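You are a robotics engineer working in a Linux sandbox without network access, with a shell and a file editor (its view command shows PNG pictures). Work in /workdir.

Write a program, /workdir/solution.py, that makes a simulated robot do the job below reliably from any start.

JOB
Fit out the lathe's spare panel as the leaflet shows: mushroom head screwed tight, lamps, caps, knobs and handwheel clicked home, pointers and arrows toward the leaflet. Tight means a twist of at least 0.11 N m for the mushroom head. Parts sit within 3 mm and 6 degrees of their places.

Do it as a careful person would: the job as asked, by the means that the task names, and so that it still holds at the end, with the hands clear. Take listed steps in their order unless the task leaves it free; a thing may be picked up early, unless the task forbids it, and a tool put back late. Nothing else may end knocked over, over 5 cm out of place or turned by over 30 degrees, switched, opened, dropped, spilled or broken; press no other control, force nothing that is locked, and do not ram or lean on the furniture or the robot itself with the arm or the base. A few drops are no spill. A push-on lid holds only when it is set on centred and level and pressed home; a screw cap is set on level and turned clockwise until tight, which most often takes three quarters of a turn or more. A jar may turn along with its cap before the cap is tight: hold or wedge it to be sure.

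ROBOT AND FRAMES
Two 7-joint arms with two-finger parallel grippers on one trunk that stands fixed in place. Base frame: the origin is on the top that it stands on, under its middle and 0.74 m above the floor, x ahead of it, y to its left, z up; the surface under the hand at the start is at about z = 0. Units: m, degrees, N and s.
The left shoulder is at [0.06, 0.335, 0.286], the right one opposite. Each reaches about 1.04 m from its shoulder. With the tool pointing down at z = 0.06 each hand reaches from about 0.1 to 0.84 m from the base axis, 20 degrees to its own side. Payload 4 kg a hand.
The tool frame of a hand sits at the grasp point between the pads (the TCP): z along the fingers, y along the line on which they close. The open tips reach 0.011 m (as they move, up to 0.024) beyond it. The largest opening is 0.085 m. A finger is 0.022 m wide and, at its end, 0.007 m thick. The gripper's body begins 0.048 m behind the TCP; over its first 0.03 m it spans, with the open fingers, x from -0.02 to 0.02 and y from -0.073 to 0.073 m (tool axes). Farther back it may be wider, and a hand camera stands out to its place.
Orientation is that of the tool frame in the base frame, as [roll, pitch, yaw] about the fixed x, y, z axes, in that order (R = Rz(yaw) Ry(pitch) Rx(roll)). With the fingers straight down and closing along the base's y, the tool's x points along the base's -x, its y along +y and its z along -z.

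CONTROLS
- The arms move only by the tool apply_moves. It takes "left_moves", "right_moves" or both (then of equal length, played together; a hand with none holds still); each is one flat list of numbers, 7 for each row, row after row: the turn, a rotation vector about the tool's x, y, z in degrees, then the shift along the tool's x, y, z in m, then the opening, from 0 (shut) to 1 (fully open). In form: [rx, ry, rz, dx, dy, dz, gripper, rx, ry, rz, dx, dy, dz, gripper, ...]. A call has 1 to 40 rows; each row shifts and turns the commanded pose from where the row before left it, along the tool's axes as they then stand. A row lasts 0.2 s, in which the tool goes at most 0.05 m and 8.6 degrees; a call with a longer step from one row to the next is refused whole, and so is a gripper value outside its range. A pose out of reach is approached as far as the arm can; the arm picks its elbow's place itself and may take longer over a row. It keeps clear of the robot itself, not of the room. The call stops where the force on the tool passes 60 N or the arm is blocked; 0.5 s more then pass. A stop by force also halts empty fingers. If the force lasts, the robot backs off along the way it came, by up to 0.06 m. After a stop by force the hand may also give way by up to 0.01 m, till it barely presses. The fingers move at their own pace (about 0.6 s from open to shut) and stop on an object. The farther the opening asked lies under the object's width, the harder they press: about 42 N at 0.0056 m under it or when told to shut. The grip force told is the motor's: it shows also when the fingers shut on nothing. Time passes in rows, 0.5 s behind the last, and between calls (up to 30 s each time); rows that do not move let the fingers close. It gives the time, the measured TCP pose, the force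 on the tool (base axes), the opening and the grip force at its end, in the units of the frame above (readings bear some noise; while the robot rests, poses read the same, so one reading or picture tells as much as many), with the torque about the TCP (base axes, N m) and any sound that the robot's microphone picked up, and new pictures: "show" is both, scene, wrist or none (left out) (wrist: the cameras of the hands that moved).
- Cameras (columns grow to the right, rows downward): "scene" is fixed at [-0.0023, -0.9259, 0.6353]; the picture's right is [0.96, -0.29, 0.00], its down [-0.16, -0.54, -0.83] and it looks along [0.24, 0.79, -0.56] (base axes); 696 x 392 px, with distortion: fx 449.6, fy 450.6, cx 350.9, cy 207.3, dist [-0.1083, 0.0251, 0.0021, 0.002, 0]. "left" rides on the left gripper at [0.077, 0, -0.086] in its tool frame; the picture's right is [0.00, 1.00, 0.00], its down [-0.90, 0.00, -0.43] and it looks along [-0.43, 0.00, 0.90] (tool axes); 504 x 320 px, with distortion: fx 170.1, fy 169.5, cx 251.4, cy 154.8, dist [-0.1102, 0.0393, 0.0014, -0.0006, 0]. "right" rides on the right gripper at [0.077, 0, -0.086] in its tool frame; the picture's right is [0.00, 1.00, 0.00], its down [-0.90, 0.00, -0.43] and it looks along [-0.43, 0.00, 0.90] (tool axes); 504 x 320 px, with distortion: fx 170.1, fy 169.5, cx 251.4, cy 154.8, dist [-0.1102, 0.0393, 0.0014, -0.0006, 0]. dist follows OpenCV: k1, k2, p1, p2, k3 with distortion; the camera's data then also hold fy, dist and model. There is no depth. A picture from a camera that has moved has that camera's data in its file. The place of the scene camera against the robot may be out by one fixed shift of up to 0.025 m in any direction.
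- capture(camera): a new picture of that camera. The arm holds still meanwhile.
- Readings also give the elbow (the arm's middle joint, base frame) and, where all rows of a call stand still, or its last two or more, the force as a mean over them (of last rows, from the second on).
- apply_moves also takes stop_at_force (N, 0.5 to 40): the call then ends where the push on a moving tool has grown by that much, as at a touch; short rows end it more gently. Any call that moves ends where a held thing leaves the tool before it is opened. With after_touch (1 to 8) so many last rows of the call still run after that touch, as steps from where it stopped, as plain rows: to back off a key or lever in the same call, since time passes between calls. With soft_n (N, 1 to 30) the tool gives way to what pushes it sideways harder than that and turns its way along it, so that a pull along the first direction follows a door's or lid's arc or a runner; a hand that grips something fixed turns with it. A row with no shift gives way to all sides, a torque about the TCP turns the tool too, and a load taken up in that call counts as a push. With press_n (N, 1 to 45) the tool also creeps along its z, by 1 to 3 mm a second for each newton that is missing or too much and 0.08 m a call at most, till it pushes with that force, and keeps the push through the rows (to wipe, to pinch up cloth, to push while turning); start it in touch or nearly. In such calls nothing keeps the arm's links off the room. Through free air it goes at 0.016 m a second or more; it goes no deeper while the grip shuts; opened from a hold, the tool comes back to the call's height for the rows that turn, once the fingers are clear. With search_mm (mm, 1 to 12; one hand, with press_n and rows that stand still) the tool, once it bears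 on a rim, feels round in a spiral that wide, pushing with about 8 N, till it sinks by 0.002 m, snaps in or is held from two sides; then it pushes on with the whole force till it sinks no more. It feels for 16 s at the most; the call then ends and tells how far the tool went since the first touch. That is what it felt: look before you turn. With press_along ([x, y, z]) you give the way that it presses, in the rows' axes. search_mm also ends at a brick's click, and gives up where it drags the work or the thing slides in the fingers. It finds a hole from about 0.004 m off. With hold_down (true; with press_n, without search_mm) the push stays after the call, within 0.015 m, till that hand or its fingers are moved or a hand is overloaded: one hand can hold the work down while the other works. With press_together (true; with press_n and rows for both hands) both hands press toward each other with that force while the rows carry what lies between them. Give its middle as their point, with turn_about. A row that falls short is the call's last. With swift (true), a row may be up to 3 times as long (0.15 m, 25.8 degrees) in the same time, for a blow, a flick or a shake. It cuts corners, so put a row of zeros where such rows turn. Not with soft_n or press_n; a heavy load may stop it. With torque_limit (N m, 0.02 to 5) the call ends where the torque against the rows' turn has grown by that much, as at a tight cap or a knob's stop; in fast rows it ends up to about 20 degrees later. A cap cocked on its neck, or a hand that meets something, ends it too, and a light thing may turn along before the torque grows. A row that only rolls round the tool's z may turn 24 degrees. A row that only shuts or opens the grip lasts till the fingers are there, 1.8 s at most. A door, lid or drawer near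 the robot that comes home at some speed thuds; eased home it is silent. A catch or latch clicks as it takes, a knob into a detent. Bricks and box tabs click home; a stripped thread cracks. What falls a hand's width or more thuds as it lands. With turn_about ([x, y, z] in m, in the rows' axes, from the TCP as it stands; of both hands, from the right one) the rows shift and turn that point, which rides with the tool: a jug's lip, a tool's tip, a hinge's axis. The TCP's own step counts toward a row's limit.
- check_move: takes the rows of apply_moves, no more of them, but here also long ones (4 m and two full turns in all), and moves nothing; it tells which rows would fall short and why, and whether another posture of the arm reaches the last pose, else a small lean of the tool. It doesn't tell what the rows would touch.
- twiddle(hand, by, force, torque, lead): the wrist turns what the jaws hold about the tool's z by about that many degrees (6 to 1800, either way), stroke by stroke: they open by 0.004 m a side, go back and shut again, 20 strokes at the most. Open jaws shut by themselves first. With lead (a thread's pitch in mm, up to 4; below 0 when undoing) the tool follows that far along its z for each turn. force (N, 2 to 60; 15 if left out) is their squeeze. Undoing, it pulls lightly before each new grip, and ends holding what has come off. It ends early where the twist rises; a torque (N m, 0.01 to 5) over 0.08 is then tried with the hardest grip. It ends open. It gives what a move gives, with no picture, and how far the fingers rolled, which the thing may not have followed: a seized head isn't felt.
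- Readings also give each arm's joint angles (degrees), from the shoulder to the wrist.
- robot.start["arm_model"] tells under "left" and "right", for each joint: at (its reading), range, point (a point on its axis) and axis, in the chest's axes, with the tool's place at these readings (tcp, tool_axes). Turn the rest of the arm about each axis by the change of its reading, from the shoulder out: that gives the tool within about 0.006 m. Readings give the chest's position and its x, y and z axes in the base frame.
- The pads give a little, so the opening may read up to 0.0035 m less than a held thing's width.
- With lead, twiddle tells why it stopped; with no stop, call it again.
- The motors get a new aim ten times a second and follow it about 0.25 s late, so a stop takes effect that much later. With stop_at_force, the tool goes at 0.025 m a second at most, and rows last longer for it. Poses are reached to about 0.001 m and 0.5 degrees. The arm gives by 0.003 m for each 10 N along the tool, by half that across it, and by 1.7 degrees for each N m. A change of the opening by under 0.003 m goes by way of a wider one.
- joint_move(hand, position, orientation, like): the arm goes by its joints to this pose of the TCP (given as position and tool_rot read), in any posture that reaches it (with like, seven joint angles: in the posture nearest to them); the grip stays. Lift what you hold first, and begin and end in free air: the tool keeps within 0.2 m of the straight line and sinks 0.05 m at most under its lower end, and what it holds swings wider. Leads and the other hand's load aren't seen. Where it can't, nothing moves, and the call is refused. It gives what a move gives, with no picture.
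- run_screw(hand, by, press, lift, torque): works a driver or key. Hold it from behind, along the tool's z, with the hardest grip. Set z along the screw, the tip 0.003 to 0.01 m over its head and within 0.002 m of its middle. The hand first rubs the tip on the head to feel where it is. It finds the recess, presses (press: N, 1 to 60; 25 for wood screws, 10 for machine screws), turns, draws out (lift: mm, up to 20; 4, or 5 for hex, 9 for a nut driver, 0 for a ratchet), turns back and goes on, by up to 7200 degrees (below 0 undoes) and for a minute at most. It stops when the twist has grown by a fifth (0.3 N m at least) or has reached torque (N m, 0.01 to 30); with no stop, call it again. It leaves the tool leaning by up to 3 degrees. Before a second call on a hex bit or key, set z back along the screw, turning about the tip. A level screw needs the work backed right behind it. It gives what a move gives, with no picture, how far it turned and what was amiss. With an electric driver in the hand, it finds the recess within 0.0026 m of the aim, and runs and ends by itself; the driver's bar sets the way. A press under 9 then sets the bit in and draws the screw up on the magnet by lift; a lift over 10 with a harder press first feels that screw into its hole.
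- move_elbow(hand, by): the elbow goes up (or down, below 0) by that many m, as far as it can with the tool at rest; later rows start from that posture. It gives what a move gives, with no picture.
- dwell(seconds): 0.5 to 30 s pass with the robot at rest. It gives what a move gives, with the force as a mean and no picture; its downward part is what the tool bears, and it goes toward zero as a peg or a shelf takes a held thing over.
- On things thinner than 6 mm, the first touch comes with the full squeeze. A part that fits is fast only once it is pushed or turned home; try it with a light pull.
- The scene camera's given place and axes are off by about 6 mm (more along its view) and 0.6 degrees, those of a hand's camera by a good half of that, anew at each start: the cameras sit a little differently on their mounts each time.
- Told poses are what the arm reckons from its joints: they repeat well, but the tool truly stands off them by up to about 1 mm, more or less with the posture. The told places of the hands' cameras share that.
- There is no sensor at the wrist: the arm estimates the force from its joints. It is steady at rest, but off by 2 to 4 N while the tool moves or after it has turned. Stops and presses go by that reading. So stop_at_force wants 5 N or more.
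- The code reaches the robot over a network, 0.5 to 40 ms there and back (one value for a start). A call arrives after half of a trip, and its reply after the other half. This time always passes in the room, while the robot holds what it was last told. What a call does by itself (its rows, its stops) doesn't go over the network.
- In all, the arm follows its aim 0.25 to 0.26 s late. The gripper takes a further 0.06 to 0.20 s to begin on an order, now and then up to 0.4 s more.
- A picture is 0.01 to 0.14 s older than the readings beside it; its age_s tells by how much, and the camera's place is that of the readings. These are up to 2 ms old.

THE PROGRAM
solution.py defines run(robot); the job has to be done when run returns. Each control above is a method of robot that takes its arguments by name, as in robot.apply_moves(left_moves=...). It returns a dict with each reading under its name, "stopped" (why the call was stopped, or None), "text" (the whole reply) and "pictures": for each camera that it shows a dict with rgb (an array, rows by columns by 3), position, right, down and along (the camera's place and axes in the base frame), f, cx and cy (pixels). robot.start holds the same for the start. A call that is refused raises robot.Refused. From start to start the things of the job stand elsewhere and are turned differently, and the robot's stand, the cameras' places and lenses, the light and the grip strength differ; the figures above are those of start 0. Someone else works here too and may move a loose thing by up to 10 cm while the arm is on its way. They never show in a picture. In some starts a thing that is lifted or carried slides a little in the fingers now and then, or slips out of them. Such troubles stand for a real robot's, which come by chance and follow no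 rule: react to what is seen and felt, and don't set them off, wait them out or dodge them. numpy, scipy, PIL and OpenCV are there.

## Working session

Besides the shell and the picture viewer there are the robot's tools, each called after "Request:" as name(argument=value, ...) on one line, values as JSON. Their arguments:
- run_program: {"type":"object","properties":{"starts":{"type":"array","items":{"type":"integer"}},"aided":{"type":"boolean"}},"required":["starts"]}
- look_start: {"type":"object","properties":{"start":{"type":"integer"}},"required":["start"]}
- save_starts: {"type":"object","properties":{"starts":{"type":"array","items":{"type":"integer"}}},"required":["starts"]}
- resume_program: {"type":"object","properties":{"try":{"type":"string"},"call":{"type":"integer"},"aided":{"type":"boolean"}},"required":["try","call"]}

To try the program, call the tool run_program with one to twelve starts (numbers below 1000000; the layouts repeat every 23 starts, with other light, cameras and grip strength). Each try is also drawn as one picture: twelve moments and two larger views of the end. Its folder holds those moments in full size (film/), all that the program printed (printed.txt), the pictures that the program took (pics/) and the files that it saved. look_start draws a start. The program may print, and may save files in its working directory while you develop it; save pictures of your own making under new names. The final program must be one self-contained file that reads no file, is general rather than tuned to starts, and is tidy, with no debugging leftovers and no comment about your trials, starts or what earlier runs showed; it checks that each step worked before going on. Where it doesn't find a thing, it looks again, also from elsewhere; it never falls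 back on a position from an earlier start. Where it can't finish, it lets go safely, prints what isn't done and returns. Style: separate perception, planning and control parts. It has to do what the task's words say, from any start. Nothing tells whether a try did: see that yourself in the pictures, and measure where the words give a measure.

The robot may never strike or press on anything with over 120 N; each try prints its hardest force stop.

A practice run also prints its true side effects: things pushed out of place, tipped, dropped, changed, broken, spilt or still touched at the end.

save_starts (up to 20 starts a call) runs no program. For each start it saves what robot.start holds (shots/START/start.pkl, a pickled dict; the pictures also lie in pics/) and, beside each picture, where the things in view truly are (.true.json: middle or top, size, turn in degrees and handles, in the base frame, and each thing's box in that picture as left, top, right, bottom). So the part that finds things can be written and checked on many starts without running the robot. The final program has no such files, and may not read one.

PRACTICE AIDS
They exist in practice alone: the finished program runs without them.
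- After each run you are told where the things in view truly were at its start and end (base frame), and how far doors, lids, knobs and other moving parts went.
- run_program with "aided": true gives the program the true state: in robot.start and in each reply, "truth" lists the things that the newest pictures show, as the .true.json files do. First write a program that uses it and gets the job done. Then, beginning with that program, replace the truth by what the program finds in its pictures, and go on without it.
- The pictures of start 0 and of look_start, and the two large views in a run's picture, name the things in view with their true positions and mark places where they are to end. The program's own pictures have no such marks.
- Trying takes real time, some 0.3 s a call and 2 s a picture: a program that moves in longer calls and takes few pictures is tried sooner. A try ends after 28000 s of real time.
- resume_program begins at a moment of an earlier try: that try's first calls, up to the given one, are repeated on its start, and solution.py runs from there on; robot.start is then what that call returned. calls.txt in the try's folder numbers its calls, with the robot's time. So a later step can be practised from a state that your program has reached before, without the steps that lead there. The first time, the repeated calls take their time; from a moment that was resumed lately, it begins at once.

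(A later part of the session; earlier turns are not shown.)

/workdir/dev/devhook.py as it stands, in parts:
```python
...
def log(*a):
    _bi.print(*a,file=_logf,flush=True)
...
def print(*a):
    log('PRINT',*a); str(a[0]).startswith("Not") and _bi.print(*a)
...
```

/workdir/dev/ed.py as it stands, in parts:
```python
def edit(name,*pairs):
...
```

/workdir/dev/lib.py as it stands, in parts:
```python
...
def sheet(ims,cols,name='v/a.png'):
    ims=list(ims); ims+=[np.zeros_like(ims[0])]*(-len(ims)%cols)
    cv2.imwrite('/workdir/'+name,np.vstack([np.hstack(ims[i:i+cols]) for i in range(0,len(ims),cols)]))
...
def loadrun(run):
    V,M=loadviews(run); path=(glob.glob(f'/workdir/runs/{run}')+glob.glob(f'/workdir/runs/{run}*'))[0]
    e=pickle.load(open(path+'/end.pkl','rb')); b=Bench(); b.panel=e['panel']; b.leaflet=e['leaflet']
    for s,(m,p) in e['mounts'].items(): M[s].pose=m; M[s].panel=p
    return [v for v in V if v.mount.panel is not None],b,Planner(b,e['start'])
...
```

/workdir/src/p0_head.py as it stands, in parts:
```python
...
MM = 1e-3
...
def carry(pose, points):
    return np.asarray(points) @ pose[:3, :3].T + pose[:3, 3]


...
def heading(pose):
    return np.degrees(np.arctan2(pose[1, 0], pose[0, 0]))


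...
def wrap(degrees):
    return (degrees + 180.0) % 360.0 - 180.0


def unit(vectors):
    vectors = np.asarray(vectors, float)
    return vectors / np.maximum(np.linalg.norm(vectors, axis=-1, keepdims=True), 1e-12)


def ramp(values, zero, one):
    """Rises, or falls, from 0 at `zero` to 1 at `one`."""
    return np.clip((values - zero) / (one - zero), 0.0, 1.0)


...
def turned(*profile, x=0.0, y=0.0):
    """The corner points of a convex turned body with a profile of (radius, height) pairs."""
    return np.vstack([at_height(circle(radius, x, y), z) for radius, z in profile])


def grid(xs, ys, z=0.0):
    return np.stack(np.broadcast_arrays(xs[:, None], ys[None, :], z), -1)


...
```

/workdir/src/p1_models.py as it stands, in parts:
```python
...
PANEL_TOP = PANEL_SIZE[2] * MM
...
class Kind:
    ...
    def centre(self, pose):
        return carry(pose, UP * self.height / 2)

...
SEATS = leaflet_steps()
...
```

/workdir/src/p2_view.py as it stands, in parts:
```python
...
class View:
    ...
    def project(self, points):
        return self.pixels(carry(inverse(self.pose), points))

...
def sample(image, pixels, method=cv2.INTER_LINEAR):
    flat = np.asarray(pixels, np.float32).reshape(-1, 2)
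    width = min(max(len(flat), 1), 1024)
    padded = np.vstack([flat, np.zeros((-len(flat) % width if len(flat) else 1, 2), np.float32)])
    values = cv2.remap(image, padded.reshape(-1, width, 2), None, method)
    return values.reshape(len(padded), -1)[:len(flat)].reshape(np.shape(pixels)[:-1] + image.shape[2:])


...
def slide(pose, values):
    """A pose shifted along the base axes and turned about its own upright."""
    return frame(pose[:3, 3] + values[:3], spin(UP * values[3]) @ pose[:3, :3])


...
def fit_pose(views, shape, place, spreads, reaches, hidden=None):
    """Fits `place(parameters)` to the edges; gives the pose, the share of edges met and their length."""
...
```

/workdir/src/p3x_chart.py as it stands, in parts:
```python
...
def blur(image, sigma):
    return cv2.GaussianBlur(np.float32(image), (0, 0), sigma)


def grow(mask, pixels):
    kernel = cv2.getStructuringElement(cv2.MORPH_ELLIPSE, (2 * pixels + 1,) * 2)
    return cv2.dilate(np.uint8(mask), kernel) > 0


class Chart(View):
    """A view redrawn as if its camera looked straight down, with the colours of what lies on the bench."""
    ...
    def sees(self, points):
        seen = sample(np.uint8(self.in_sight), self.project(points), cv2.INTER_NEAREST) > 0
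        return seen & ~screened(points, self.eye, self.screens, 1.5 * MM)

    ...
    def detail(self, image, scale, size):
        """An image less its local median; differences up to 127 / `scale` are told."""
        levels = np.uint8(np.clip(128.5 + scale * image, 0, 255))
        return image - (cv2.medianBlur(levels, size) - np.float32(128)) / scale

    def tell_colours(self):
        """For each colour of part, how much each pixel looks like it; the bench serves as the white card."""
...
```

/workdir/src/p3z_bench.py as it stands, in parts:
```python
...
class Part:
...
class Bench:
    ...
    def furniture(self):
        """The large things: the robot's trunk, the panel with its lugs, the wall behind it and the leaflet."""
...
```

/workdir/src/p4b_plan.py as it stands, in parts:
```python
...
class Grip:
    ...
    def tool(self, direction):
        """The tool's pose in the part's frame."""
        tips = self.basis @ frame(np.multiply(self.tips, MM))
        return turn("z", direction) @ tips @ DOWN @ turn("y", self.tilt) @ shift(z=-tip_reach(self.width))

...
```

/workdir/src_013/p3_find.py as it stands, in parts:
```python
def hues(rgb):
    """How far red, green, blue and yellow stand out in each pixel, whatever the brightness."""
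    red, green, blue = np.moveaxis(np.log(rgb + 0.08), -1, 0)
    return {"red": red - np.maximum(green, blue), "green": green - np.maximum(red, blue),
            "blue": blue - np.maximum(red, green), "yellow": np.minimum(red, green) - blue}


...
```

View /workdir/v/a.png

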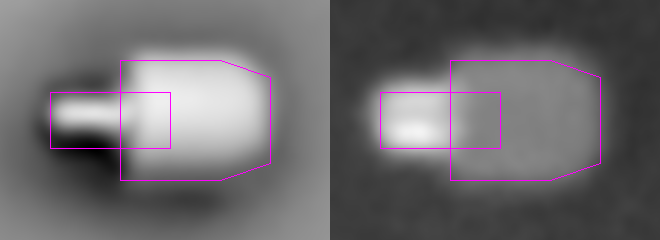

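```bash
cd /workdir && python3 - <<'EOF'
from dev.ed import edit
edit('p3x',('@ unit(face.tint)','@ face.tint'))
edit('p0',('marks[0].tint, marks[0].facing)','unit(marks[0].tint), marks[0].facing)'))
edit('p1',('(-0.5, -0.5, 1)\n','(-1.5, 0, 1.5)\n'),('turned((6, 7), (6, 17), (4.3, 22)), turned((2.8, 0), (2.8, 12))','turned((6, 7.6), (6, 18.3), (4.3, 22)), turned((3, 0), (3, 12))'),('0.5), 8, 6)','0.5), 8.6, 6.6)'))
EOF
export OMP_NUM_THREADS=1; (python3 -m dev.t18 lamp 0 > /tmp/a.txt 2>&1 & python3 -m dev.t18 lamp 1 > /tmp/b.txt 2>&1; wait); cat /tmp/a.txt /tmp/b.txt | sed 's/pilot//g; s/ 1s//g'; echo; (python3 -m dev.t18 - 0 > /tmp/a.txt 2>&1 & python3 -m dev.t18 - 1 > /tmp/b.txt 2>&1; wait); cat /tmp/a.txt /tmp/b.txt | tr '|' '\n' | sort -k2,3 | tr -s ' ' | tr '\n' '|'
```

```text
47  0 OK 2.07 [0.8 0.6 0.9] e0.4  next 90 -1.49 2s | 47  90 OK 1.62 [0.8 0.4 0.7] e1.2 a8 next 0 -0.38 | 47  90 OK 1.82 [0.8 0.5 0.8] e0.0 a-2 next 0 -0.60 | 47  0 OK 1.92 [0.7 0.6 0.9] e1.1  next 90 -1.19 | 55  90 OK 1.65 [0.7 0.6 0.6] e0.4 a4 next 0 -0.93 | 55  90 OK 1.64 [0.8 0.5 0.7] e0.6 a-6 next 0 -0.55 | 55  90 OK 1.65 [0.8 0.5 0.7] e0.6 a-3 next 0 -0.55 | 57  90 OK 1.68 [0.8 0.5 0.8] e0.6 a1 next 0 -0.86 | 61  0 OK 1.92 [0.7 0.6 0.9] e0.4  next 90 -1.32 | 47  90 OK 1.81 [0.8 0.6 0.8] e1.0 a4 next 0 -1.10 | 47  90 OK 1.72 [0.8 0.5 0.7] e0.7 a-3 next 0 -0.52 | 47  90 OK 1.70 [0.8 0.5 0.7] e0.6 a-2 next 0 -0.64 | 55  90 OK 1.69 [0.8 0.5 0.7] e0.2 a-1 next 0 -0.46 | 55  90 OK 1.66 [0.8 0.5 0.7] e0.9 a-3 next 0 -0.57 | 55  90 OK 1.68 [0.8 0.5 0.6] e0.5 a-3 next 0 -0.57 | 61  0 OK 1.95 [0.7 0.6 0.8] e0.5  next 90 -1.20 | 61  90 OK 1.74 [0.9 0.5 0.7] e1.0 a-4 next 90 -0.71 | 39  90 OK 1.84 [0.8 0.6 0.8] e0.2 a-2 next 0 -1.00 | 
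 | 55 feed 0 OK 2.16 [1. 0.6 0.9] e0.5 next 0 -0.93 14s | 57 feed 0 OK 1.98 [0.9 0.6 0.7] e1.1 next 131 -0.67 14s | 39 green 0 OK 1.88 [1. 0.7 0.4] e0.5 next 90 -0.44 2s | 55 green 0 OK 1.96 [1. 0.8 0.4] e0.2 next 90 -0.58 2s | 57 green 0 OK 1.74 [0.9 0.6 0.4] e0.6 next 90 -0.34 2s | 61 green 180 OK 2.16 [1. 0.7 0.8] e0.4 next 0 -0.32 2s | 47 green 90 OK 1.80 [1. 0.7 0.4] e0.6 a-0 next 90 -0.04 2s | 47 green 90 OK 1.81 [1. 0.7 0.4] e0.3 a-0 next 90 -0.09 1s | 47 green 90 OK 1.83 [1. 0.7 0.3] e0.3 a0 next 90 -0.10 1s | 47 green 90 OK 1.84 [1. 0.7 0.3] e0.6 a0 next 90 -0.10 1s | 47 green 90 OK 1.86 [1. 0.8 0.4] e1.1 a-0 next 90 -0.02 1s | 55 green 90 OK 1.81 [1. 0.7 0.4] e0.1 a-0 next 90 -0.07 1s | 61 green 90 OK 1.78 [1. 0.6 0.5] e1.0 a0 next 90 -0.06 1s | 61 green 90 OK 1.95 [1. 0.7 0.5] e0.2 a1 next 90 -0.13 1s | 47 handw 0 OK 1.87 [0.9 0.6 0.6] e0.5 next 160 -0.62 14s | 55 handw 90 OK 1.46 [0.8 0.6 0.4] e14.0 a0 next 90 -0.03 10s | 61 handw 90 OK 1.46 [0.8 0.6 0.4] e14.0 a1 next 90 -0.03 10s | 47 jog k 0 OK 2.10 [0.8 0.7 0.9] e0.7 next 90 -0.97 5s | 47 jog k 90 OK 1.54 [0.8 0.6 0.3] e1.2 a89 next 90 -0.29 4s | 55 jog k 0 OK 2.11 [0.8 0.7 0.9] e0.2 next 90 -0.95 6s | 55 jog k 90 OK 1.49 [0.8 0.5 0.4] e0.7 a-89 next 90 -0.03 5s | 61 jog k 90 OK 1.86 [0.8 0.7 0.7] e0.6 a-89 next 0 -0.72 5s | 61 mode 0 OK 2.04 [0.9 0.7 0.8] e1.0 next 0 -0.85 15s | 55 mushr 90 OK 1.57 [0.9 0.5 0.4] e1.3 a0 next 0 -0.14 2s | 57 mushr 90 OK 1.46 [0.9 0.5 0.4] e0.5 a-1 next 49 -0.25 2s | 61 mushr 90 OK 1.48 [0.9 0.5 0.4] e0.3 a0 next 0 -0.25 2s |47 mushr 90 OK 1.51 [0.9 0.5 0.4] e1.0 a-1 next 49 -0.19 2s | 39 red b 0 OK 1.91 [1. 0.7 0.3] e0.7 next 90 -0.50 2s | 47 red b 0 OK 1.82 [0.9 0.7 0.4] e0.8 next 90 -0.55 1s | 47 red b 90 OK 1.87 [1. 0.8 0.4] e1.1 a-0 next 90 -0.04 3s | 55 red b 0 OK 1.75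 [1. 0.5 0.4] e1.4 next 90 -0.42 2s | 55 red b 180 OK 2.20 [0.9 0.7 0.9] e0.3 next 0 -0.29 2s | 55 red b 180 OK 2.21 [0.9 0.7 1. ] e0.2 next 0 -0.31 2s | 55 red b 180 OK 2.22 [0.9 0.7 1. ] e0.2 next 0 -0.34 1s | 55 red b 180 OK 2.22 [0.9 0.7 1. ] e0.3 next 0 -0.32 2s | 55 red b 180 OK 2.22 [0.9 0.8 0.9] e0.0 next 0 -0.31 2s | 55 red b 180 OK 2.23 [0.9 0.7 1. ] e0.5 next 0 -0.35 2s | 55 red b 180 OK 2.23 [0.9 0.8 0.9] e0.3 next 0 -0.30 2s | 55 red b 90 OK 1.83 [1. 0.7 0.4] e0.9 a0 next 90 -0.04 1s | 61 red b 0 OK 2.01 [1. 0.8 0.4] e0.9 next 90 -0.42 2s | 61 red b 0 OK 2.03 [1. 0.8 0.4] e0.4 next 90 -0.65 1s | 61 red b 90 OK 1.91 [1. 0.8 0.4] e0.2 a0 next 90 -0.11 1s | 47 reset 0 OK 2.36 [0.9 0.8 1. ] e0.2 next 180 -1.06 3s | 47 reset 180 OK 2.17 [0.9 0.7 0.9] e0.6 next 0 -0.68 5s | 47 reset 180 OK 2.17 [0.9 0.7 0.9] e0.8 next 0 -0.67 5s | 47 reset 90 OK 1.58 [0.9 0.6 0.3] e0.7 a1 next 90 -0.06 4s | 47 reset 90 OK 1.82 [0.9 0.6 0.6] e0.2 a90 next 90 -0.33 4s | 61 reset 90 OK 1.83 [0.9 0.6 0.5] e0.5 a-90 next 90 -0.24 4s | 55 scale 0 OK 1.93 [0.9 0.8 0.4] e0.3 next 90 -1.22 3s |
```

```bash
cd /workdir && for r in runs/01[1-5]*; do [ -f $r/log.txt ] && grep -B3 "PRINT.*\(not in the fingers\|left the tool\)" $r/log.txt | grep -v "lamp" | grep -B3 "PRINT" | grep "^#.*apply" | sed -E 's/^(#[0-9]+) [0-9.]+ apply . (n[0-9]+) [^[]*\[ *[-0-9.]+ +[-0-9.]+ +([-0-9.]+) *\].* w ([0-9.]+).*/\1 \2 z\3 w\4;/' | tr '\n' ' '; done; cat > dev/t20.py <<'EOF'
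from dev.lib import *
ims=[]
for run in ('013_start28','013_start31','013_start34','015_start47','015_start61','012_start10'):
    V,b,P=loadrun(run); v=V[-1]
    c=Chart(v,b,b.furniture(),PANEL_TOP)
    pts=carry(b.panel,grid(np.arange(-.16,.16,.001),np.arange(.095,-.095,-.001)).transpose(1,0,2)); uv=c.project(pts)
    C=c.colours
    ims+=[(255*(sample(c.rgb,uv)/255)**.7)[...,::-1],sample(np.dstack([C['blue'],C['green']+C['yellow'],C['red']+C['yellow']]),uv)*255,sample(np.dstack([C['grey']]*3),uv)*255,sample(np.dstack([C['white']]*3),uv)*255]
    print([np.round(np.log(sample(c.rgb,c.project(carry(b.panel,np.array([q])*MM)))[0]/np.median(c.rgb[c.clear],0)).mean(),1) for q in ((-32+11,36,17),(36+11,36,17),(95,-20,28),(105-26,-20,10))],np.median(c.rgb[c.clear],0))
sheet([np.uint8(i.clip(0,255)) for i in ims],4)
EOF
echo; python3 -m dev.t20 | sed 's/np.float32//g'
```

```text
#261 n8 z93.5 w0.0; #263 n33 z94.4 w0.0; #195 n8 z88.7 w0.0; #330 n8 z82.3 w0.0; #351 n8 z82.6 w47.6; #353 n19 z140.5 w0.0; #233 n5 z70.5 w43.9; #234 n11 z35.4 w43.9; #235 n3 z35.5 w0.0; #321 n8 z80.2 w47.1; #323 n24 z137.5 w0.0; #702 n7 z42.4 w0.0; #920 n8 z81.9 w22.0; #922 n24 z81.8 w0.0; #976 n8 z81.8 w22.0; #978 n27 z82.2 w0.0; #1199 n8 z79.4 w0.0; #90 n5 z56.5 w72.4; #91 n11 z21.2 w72.0; #92 n3 z23.8 w0.0; 
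[(-1.5), (0.1), (-0.7), (0.1)] [51.09 51.8  59.44]
[(-0.3), (0.3), (-0.7), (1.0)] [68.69 70.82 78.61]
[(-1.1), (-1.3), (-0.5), (-0.4)] [67.89 69.72 68.61]
[(-0.9), (0.1), (-0.4), (-0.6)] [66.9  72.19 77.34]
[(-1.2), (0.1), (-0.1), (-0.1)] [54.47 62.35 69.92]
[(-0.9), (0.4), (-0.7), (-0.6)] [60.89 66.37 77.01]
```

View /workdir/v/a.png

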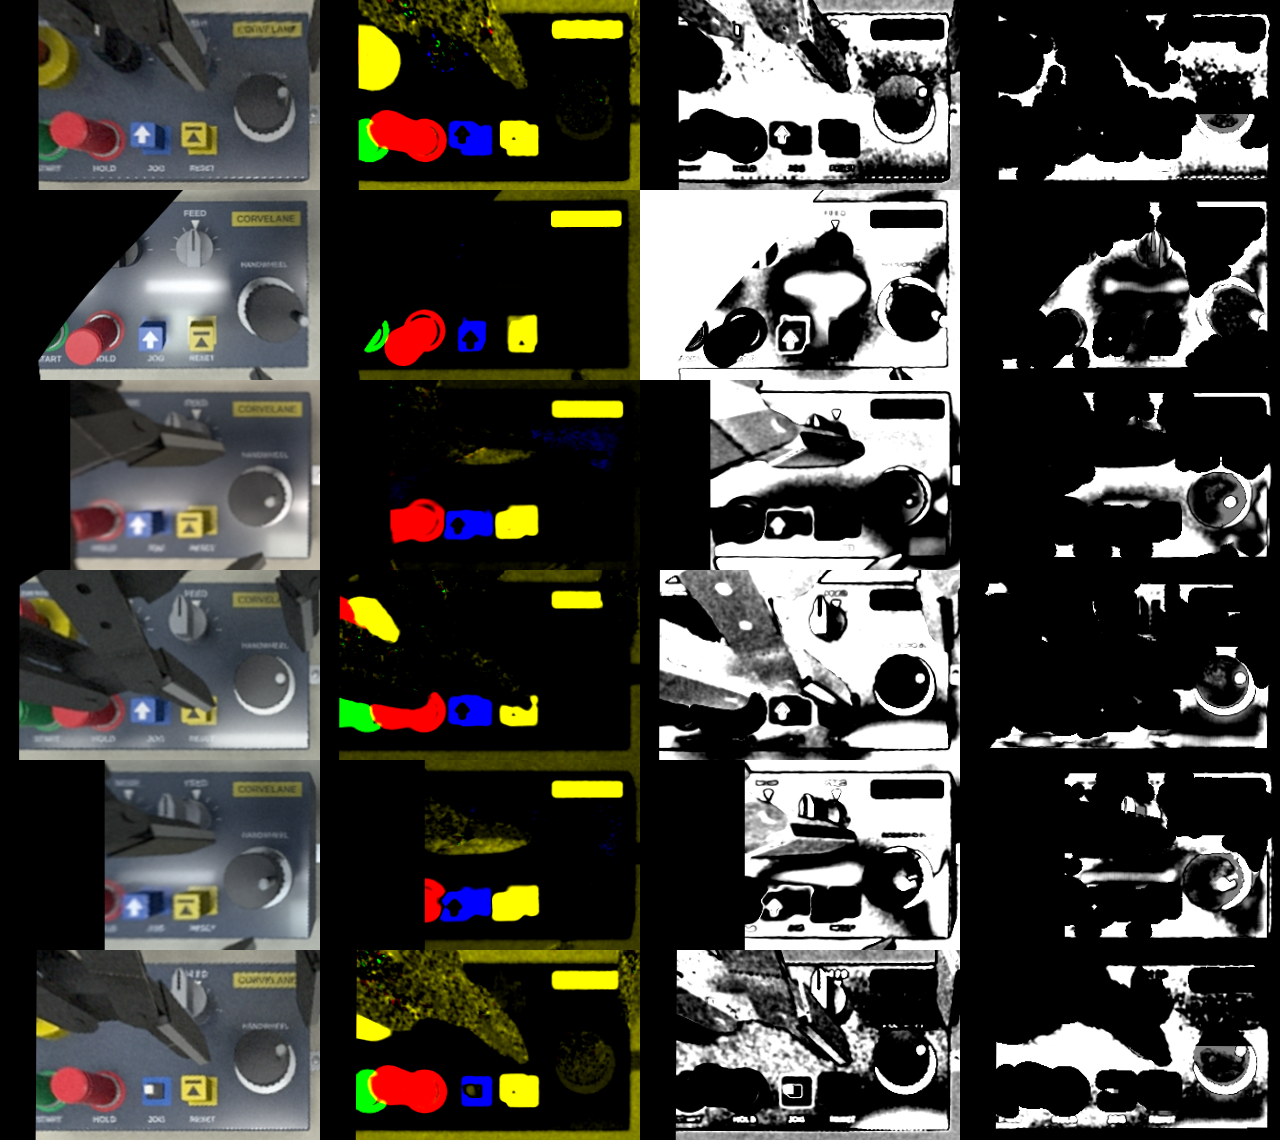

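```bash
cd /workdir && python3 - <<'EOF'
from dev.ed import edit
edit('p3x',('    def tell_colours(self):','    def seeds','''    def tell_colours(self):
        """For each colour of part, how much each pixel looks like it; the surface serves as the white card."""
        relative = blur(self.rgb, 0.8) / np.median(self.rgb[self.clear], axis=0)
        logs, tones = np.log(relative + 0.03), hues(relative)
        colours = {name: ramp(tones[name], *span) for name, span in self.TONES.items()}
        plain = ramp(np.max(list(tones.values()), axis=0), 0.35, 0.2)
        cold, light = blur(logs[..., 2] - logs[..., 0], 0.8), logs.mean(2)
        colours["grey"], colours["white"] = (self.greys_on_panel if self.level else self.greys_on_bench)(plain, cold, light)
        return {name: np.float32(colour) for name, colour in colours.items()}

    def greys_on_bench(self, plain, cold, light):
        """Grey and white parts are colder in hue than the bench, which their shadows are not."""
        bare = self.clear & (np.abs(cold) < 0.04) & (plain > 0.5)
        cold, light = (image - blur(image * bare, 12) / (blur(bare, 12) + 0.01) for image in (cold, light))
        spot = self.detail(light, 100, 25)
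        grey = plain * np.max([ramp(cold, 0.035, 0.095), ramp(light, -0.7, -1.2), ramp(light, 0.25, 0.4)], axis=0)
        pale = ramp(cold, 0.008, 0.045) + ramp(spot, 0.04, 0.2) + 0.5 * ramp(spot, -0.06, -0.2)
        larger_parts = grow(~grow((cold < 0.13) & (plain > 0.5) & (light > -1), 4), 8)
        return grey, np.minimum(pale, 1) * ~larger_parts

    def greys_on_panel(self, plain, cold, light):
        """The panel is bluish and glossy, so the parts are told from its shade close by."""
        cold, light = self.detail(cold, 300, 101), self.detail(light, 60, 101)
        return np.maximum(ramp(cold, -0.03, -0.09), ramp(np.abs(light), 0.25, 0.5)) * np.sqrt(plain), ramp(light, 0.15, 0.45)

'''),
('    FOCAL, HALF = 190.0, 260\n','''    FOCAL, HALF = 190.0, 260
    TONES = {"red": (0.1, 0.4), "green": (0.1, 0.2), "blue": (0.17, 0.32), "yellow": (0.1, 0.4)}
'''),
('''128.5 + scale * image, 0, 255))
        return image - (''','''128.5 + scale * image * self.clear, 0, 255))
        return image - ('''))
edit('t20',("sample(np.dstack([C['blue'],C['green']+C['yellow'],C['red']+C['yellow']]),uv)*255,",""),(",sample(np.dstack([C['white']]*3),uv)*255",""),("np.dstack([C['grey']]*3)","np.dstack([C['grey']*c.clear+.3*~c.clear]+[C['grey']*c.clear]*2).astype('f')"),("    print([","    ([") )
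EOF
python3 -m dev.t20
```

```text
(no output)
```

View /workdir/v/a.png

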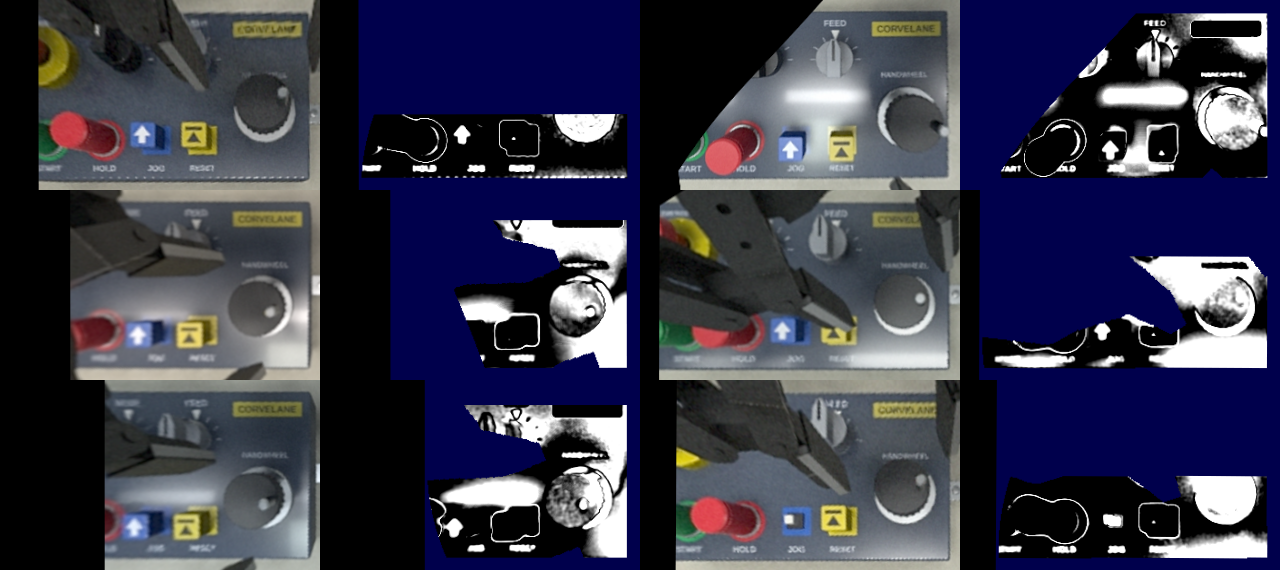

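```bash
cd /workdir && cat > dev/t21.py <<'EOF'
from dev.lib import *
from collections import defaultdict
S=defaultdict(list); Y=defaultdict(list)
for run in sorted(os.path.basename(r) for r in glob.glob('runs/013*')+glob.glob('runs/012*')):
    try: V,b,P=loadrun(run)
    except Exception as e: continue
    done={}
    for v in V:
        if v.opening<.015: continue
        for seat in SEATS:
            pose=seat.pose(v.mount.panel); c=seat.kind.centre(pose)
            t=[t for t in v.truth if t['name'] in seat.kind.name and np.linalg.norm(t['centre']-c)<.004]
            inhand=any(np.linalg.norm(t['centre']-v.tool[:3,3])<.04 for t in v.truth)
            if inhand or seat in done or np.linalg.norm(c-v.eye)>.21 or not v.sees(c[None])[0]: continue
            if not t and (seat.covers and seat.covers not in done or len(S[seat.label,False])>25): continue
            b.fitted=done
            p,share,n=fit_pose([v],seat.kind.shape,lambda x:slide(pose,x),[.3*MM,.3*MM,.5*MM,.1 if seat.kind.directed else 1e-6],(3,2,1.5),b.hides_panel)
            S[seat.label,bool(t)].append(share)
            if t:
                done[seat]=Part(seat.kind,pose); Y[seat.label].append((wrap(heading(p)-t[0]['yaw'])*seat.kind.directed,1e3*(p[2,3]-pose[2,3]),1e3*np.linalg.norm((p-pose)[:2,3])))
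for seat in SEATS:
    l=seat.label; y=np.array(Y[l]); print(l,len(y),'full',np.sort(S[l,True])[:3],'empty',np.sort(S[l,False])[-3:],'yaw',y[:,0].min().round(1),y[:,0].max().round(1),'z',y[:,1].min().round(1),y[:,1].max().round(1),'xy',y[:,2].max().round(1))
EOF
python3 -m dev.t21; cat dev/held.py | head -40; grep -h "fit_held.*handwheel" runs/013*/log.txt | sed -E 's/.*d \[[^]]*\] \[ *[-0-9.]+ +[-0-9.]+ +([-0-9.]+) *\] (.*)/\1(\2)/' | tr '\n' ' '
```

```text
stop collar 15 full [0.77 0.77 0.78] empty [0.36 0.37 0.41] yaw -0.0 -0.0 z -0.1 1.5 xy 3.0
scale ring 14 full [0.75 0.77 0.78] empty [0.36 0.38 0.43] yaw -0.0 -0.0 z -0.1 2.0 xy 3.4
mushroom head 13 full [0.56 0.67 0.7 ] empty [0.76 0.77 0.78] yaw 0.0 0.0 z -1.0 0.3 xy 1.1
START lamp 15 full [0.46 0.58 0.59] empty [0.47 0.49 0.49] yaw 0.0 0.0 z -0.2 0.5 xy 0.6
HOLD lamp 11 full [0.47 0.5  0.55] empty [0.45 0.46 0.46] yaw 0.0 0.0 z -0.2 1.0 xy 0.7
START cap 15 full [0.46 0.48 0.51] empty [0.1  0.11 0.12] yaw -0.0 -0.0 z -0.9 1.0 xy 2.0
HOLD cap 11 full [0.56 0.58 0.61] empty [0.16 0.18 0.21] yaw 0.0 0.0 z -0.9 0.7 xy 2.6
JOG key cap 14 full [0.59 0.61 0.63] empty [0.35 0.35 0.35] yaw -2.6 1.1 z 0.0 1.5 xy 0.5
RESET key cap 14 full [0.63 0.73 0.73] empty [0.41 0.43 0.5 ] yaw -0.6 5.5 z -0.9 1.2 xy 2.9
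MODE knob 13 full [0.64 0.65 0.67] empty [0.31 0.32 0.35] yaw -1.4 1.2 z -0.3 1.0 xy 0.5
FEED knob 14 full [0.67 0.7  0.72] empty [0.34 0.37 0.56] yaw -0.9 1.5 z -0.5 0.3 xy 0.7
handwheel 11 full [0.54 0.58 0.62] empty [0.21 0.22 0.23] yaw -2.4 4.4 z -0.8 0.8 xy 0.9
from dev.lib import *
def carries(runs):
    out=[]
    for run in runs:
        try: V,b,pl=loadrun(run)
        except Exception: continue
        cur=None
        for v in V:
            h=[t for t in v.truth or [] if np.linalg.norm(t['centre']-v.tool[:3,3])<.04 and (abs(min(t['size'][:2])-v.opening)<.004 or 'knob' in t['name'] and abs(v.opening-.012)<.003)]
            if not h: cur=None; prev=v; continue
            t=h[0]; kind=NAMES.get(t['name'])
            if kind is None:
                rgb=sample(v.rgb,v.project(np.array([t['centre']])))[0]; kind=GREEN_CAP if rgb[1]>rgb[0] else RED_CAP
            pose=frame(t['centre'])@turn('z',t['yaw']*kind.directed)@shift(z=-kind.height/2)
            if cur is None: cur=dict(run=run,kind=kind,hover=prev,views=[],bench=b,pl=pl); out.append(cur); pose[2,3]=0
            v.true=inverse(v.tool)@pose; v.tilt=t['tilt']; cur['views'].append(v)
    return out
RUNS=('011_start0','011_start1','012_start1','012_start2','012_start4','012_start6','012_start9','012_start10')
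if __name__=='__main__':
    import collections
    C=carries(RUNS); S=collections.defaultdict(list); ims={}
    for c in C:
        k=c['kind']
        for i,v in enumerate(c['views']):
            mid=frame(k.centre(v.true))
            def place(x): return v.tool@shift(*x[:3])@mid@frame(rotation=spin([0,x[3],0]))@inverse(mid)@v.true@frame(rotation=spin(UP*x[4]))
            r=[]
            for sp in([2*MM,.5*MM,1e-6,1e-6,.05 if k.directed else 1e-6],[2*MM,.5*MM,2*MM,.02,.05 if k.directed else 1e-6]):
                p,share,_=fit_pose([v],k.shape,place,sp,(4,3,2,1.5)); h=inverse(v.tool)@p; d=(k.centre(h)-k.centre(v.true))*1e3
                r+=[d[0],d[2],show(h@inverse(v.true))[4],show(inverse(v.true)@h)[5]]
            S[k.name,i>0].append(r+[share])
            if i<2 and len(ims.setdefault(k.name,[]))<4 and c['run'] in('012_start2','012_start10','012_start6'): ims[k.name].append(crop(v,k.shape,v.tool@v.true,n=190,pad=1.2))
    for k,x in sorted(S.items()):
        x=np.array(x); print(f'{k[0][:11]:11}',int(k[1]),len(x),*[f'{n} {x[:,j].mean():.1f}±{x[:,j].std():.1f}' for n,j in(('x',0),('yaw',3),('| x',4),('z',5),('tilt',6),('yaw',7))],x[:,8].min().round(2))
    sheet([im for k in ims.values() for im in k+[k[0]*0]*(4-len(k))],8)
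-3.44(0.47) 3.81(0.53) 0.56(0.53) 0.12(0.51) -3.96(0.58) 4.76(0.64) 0.38(0.65) 2.07(0.54) 0.75(0.55) -0.44(0.52) -0.58(0.52) -0.04(0.53) -2.33(0.52) 0.76(0.57) 1.31(0.49) -1.1(0.46) -2.44(0.58) -0.85(0.6) 1.01(0.51) 1.21(0.55) 
```

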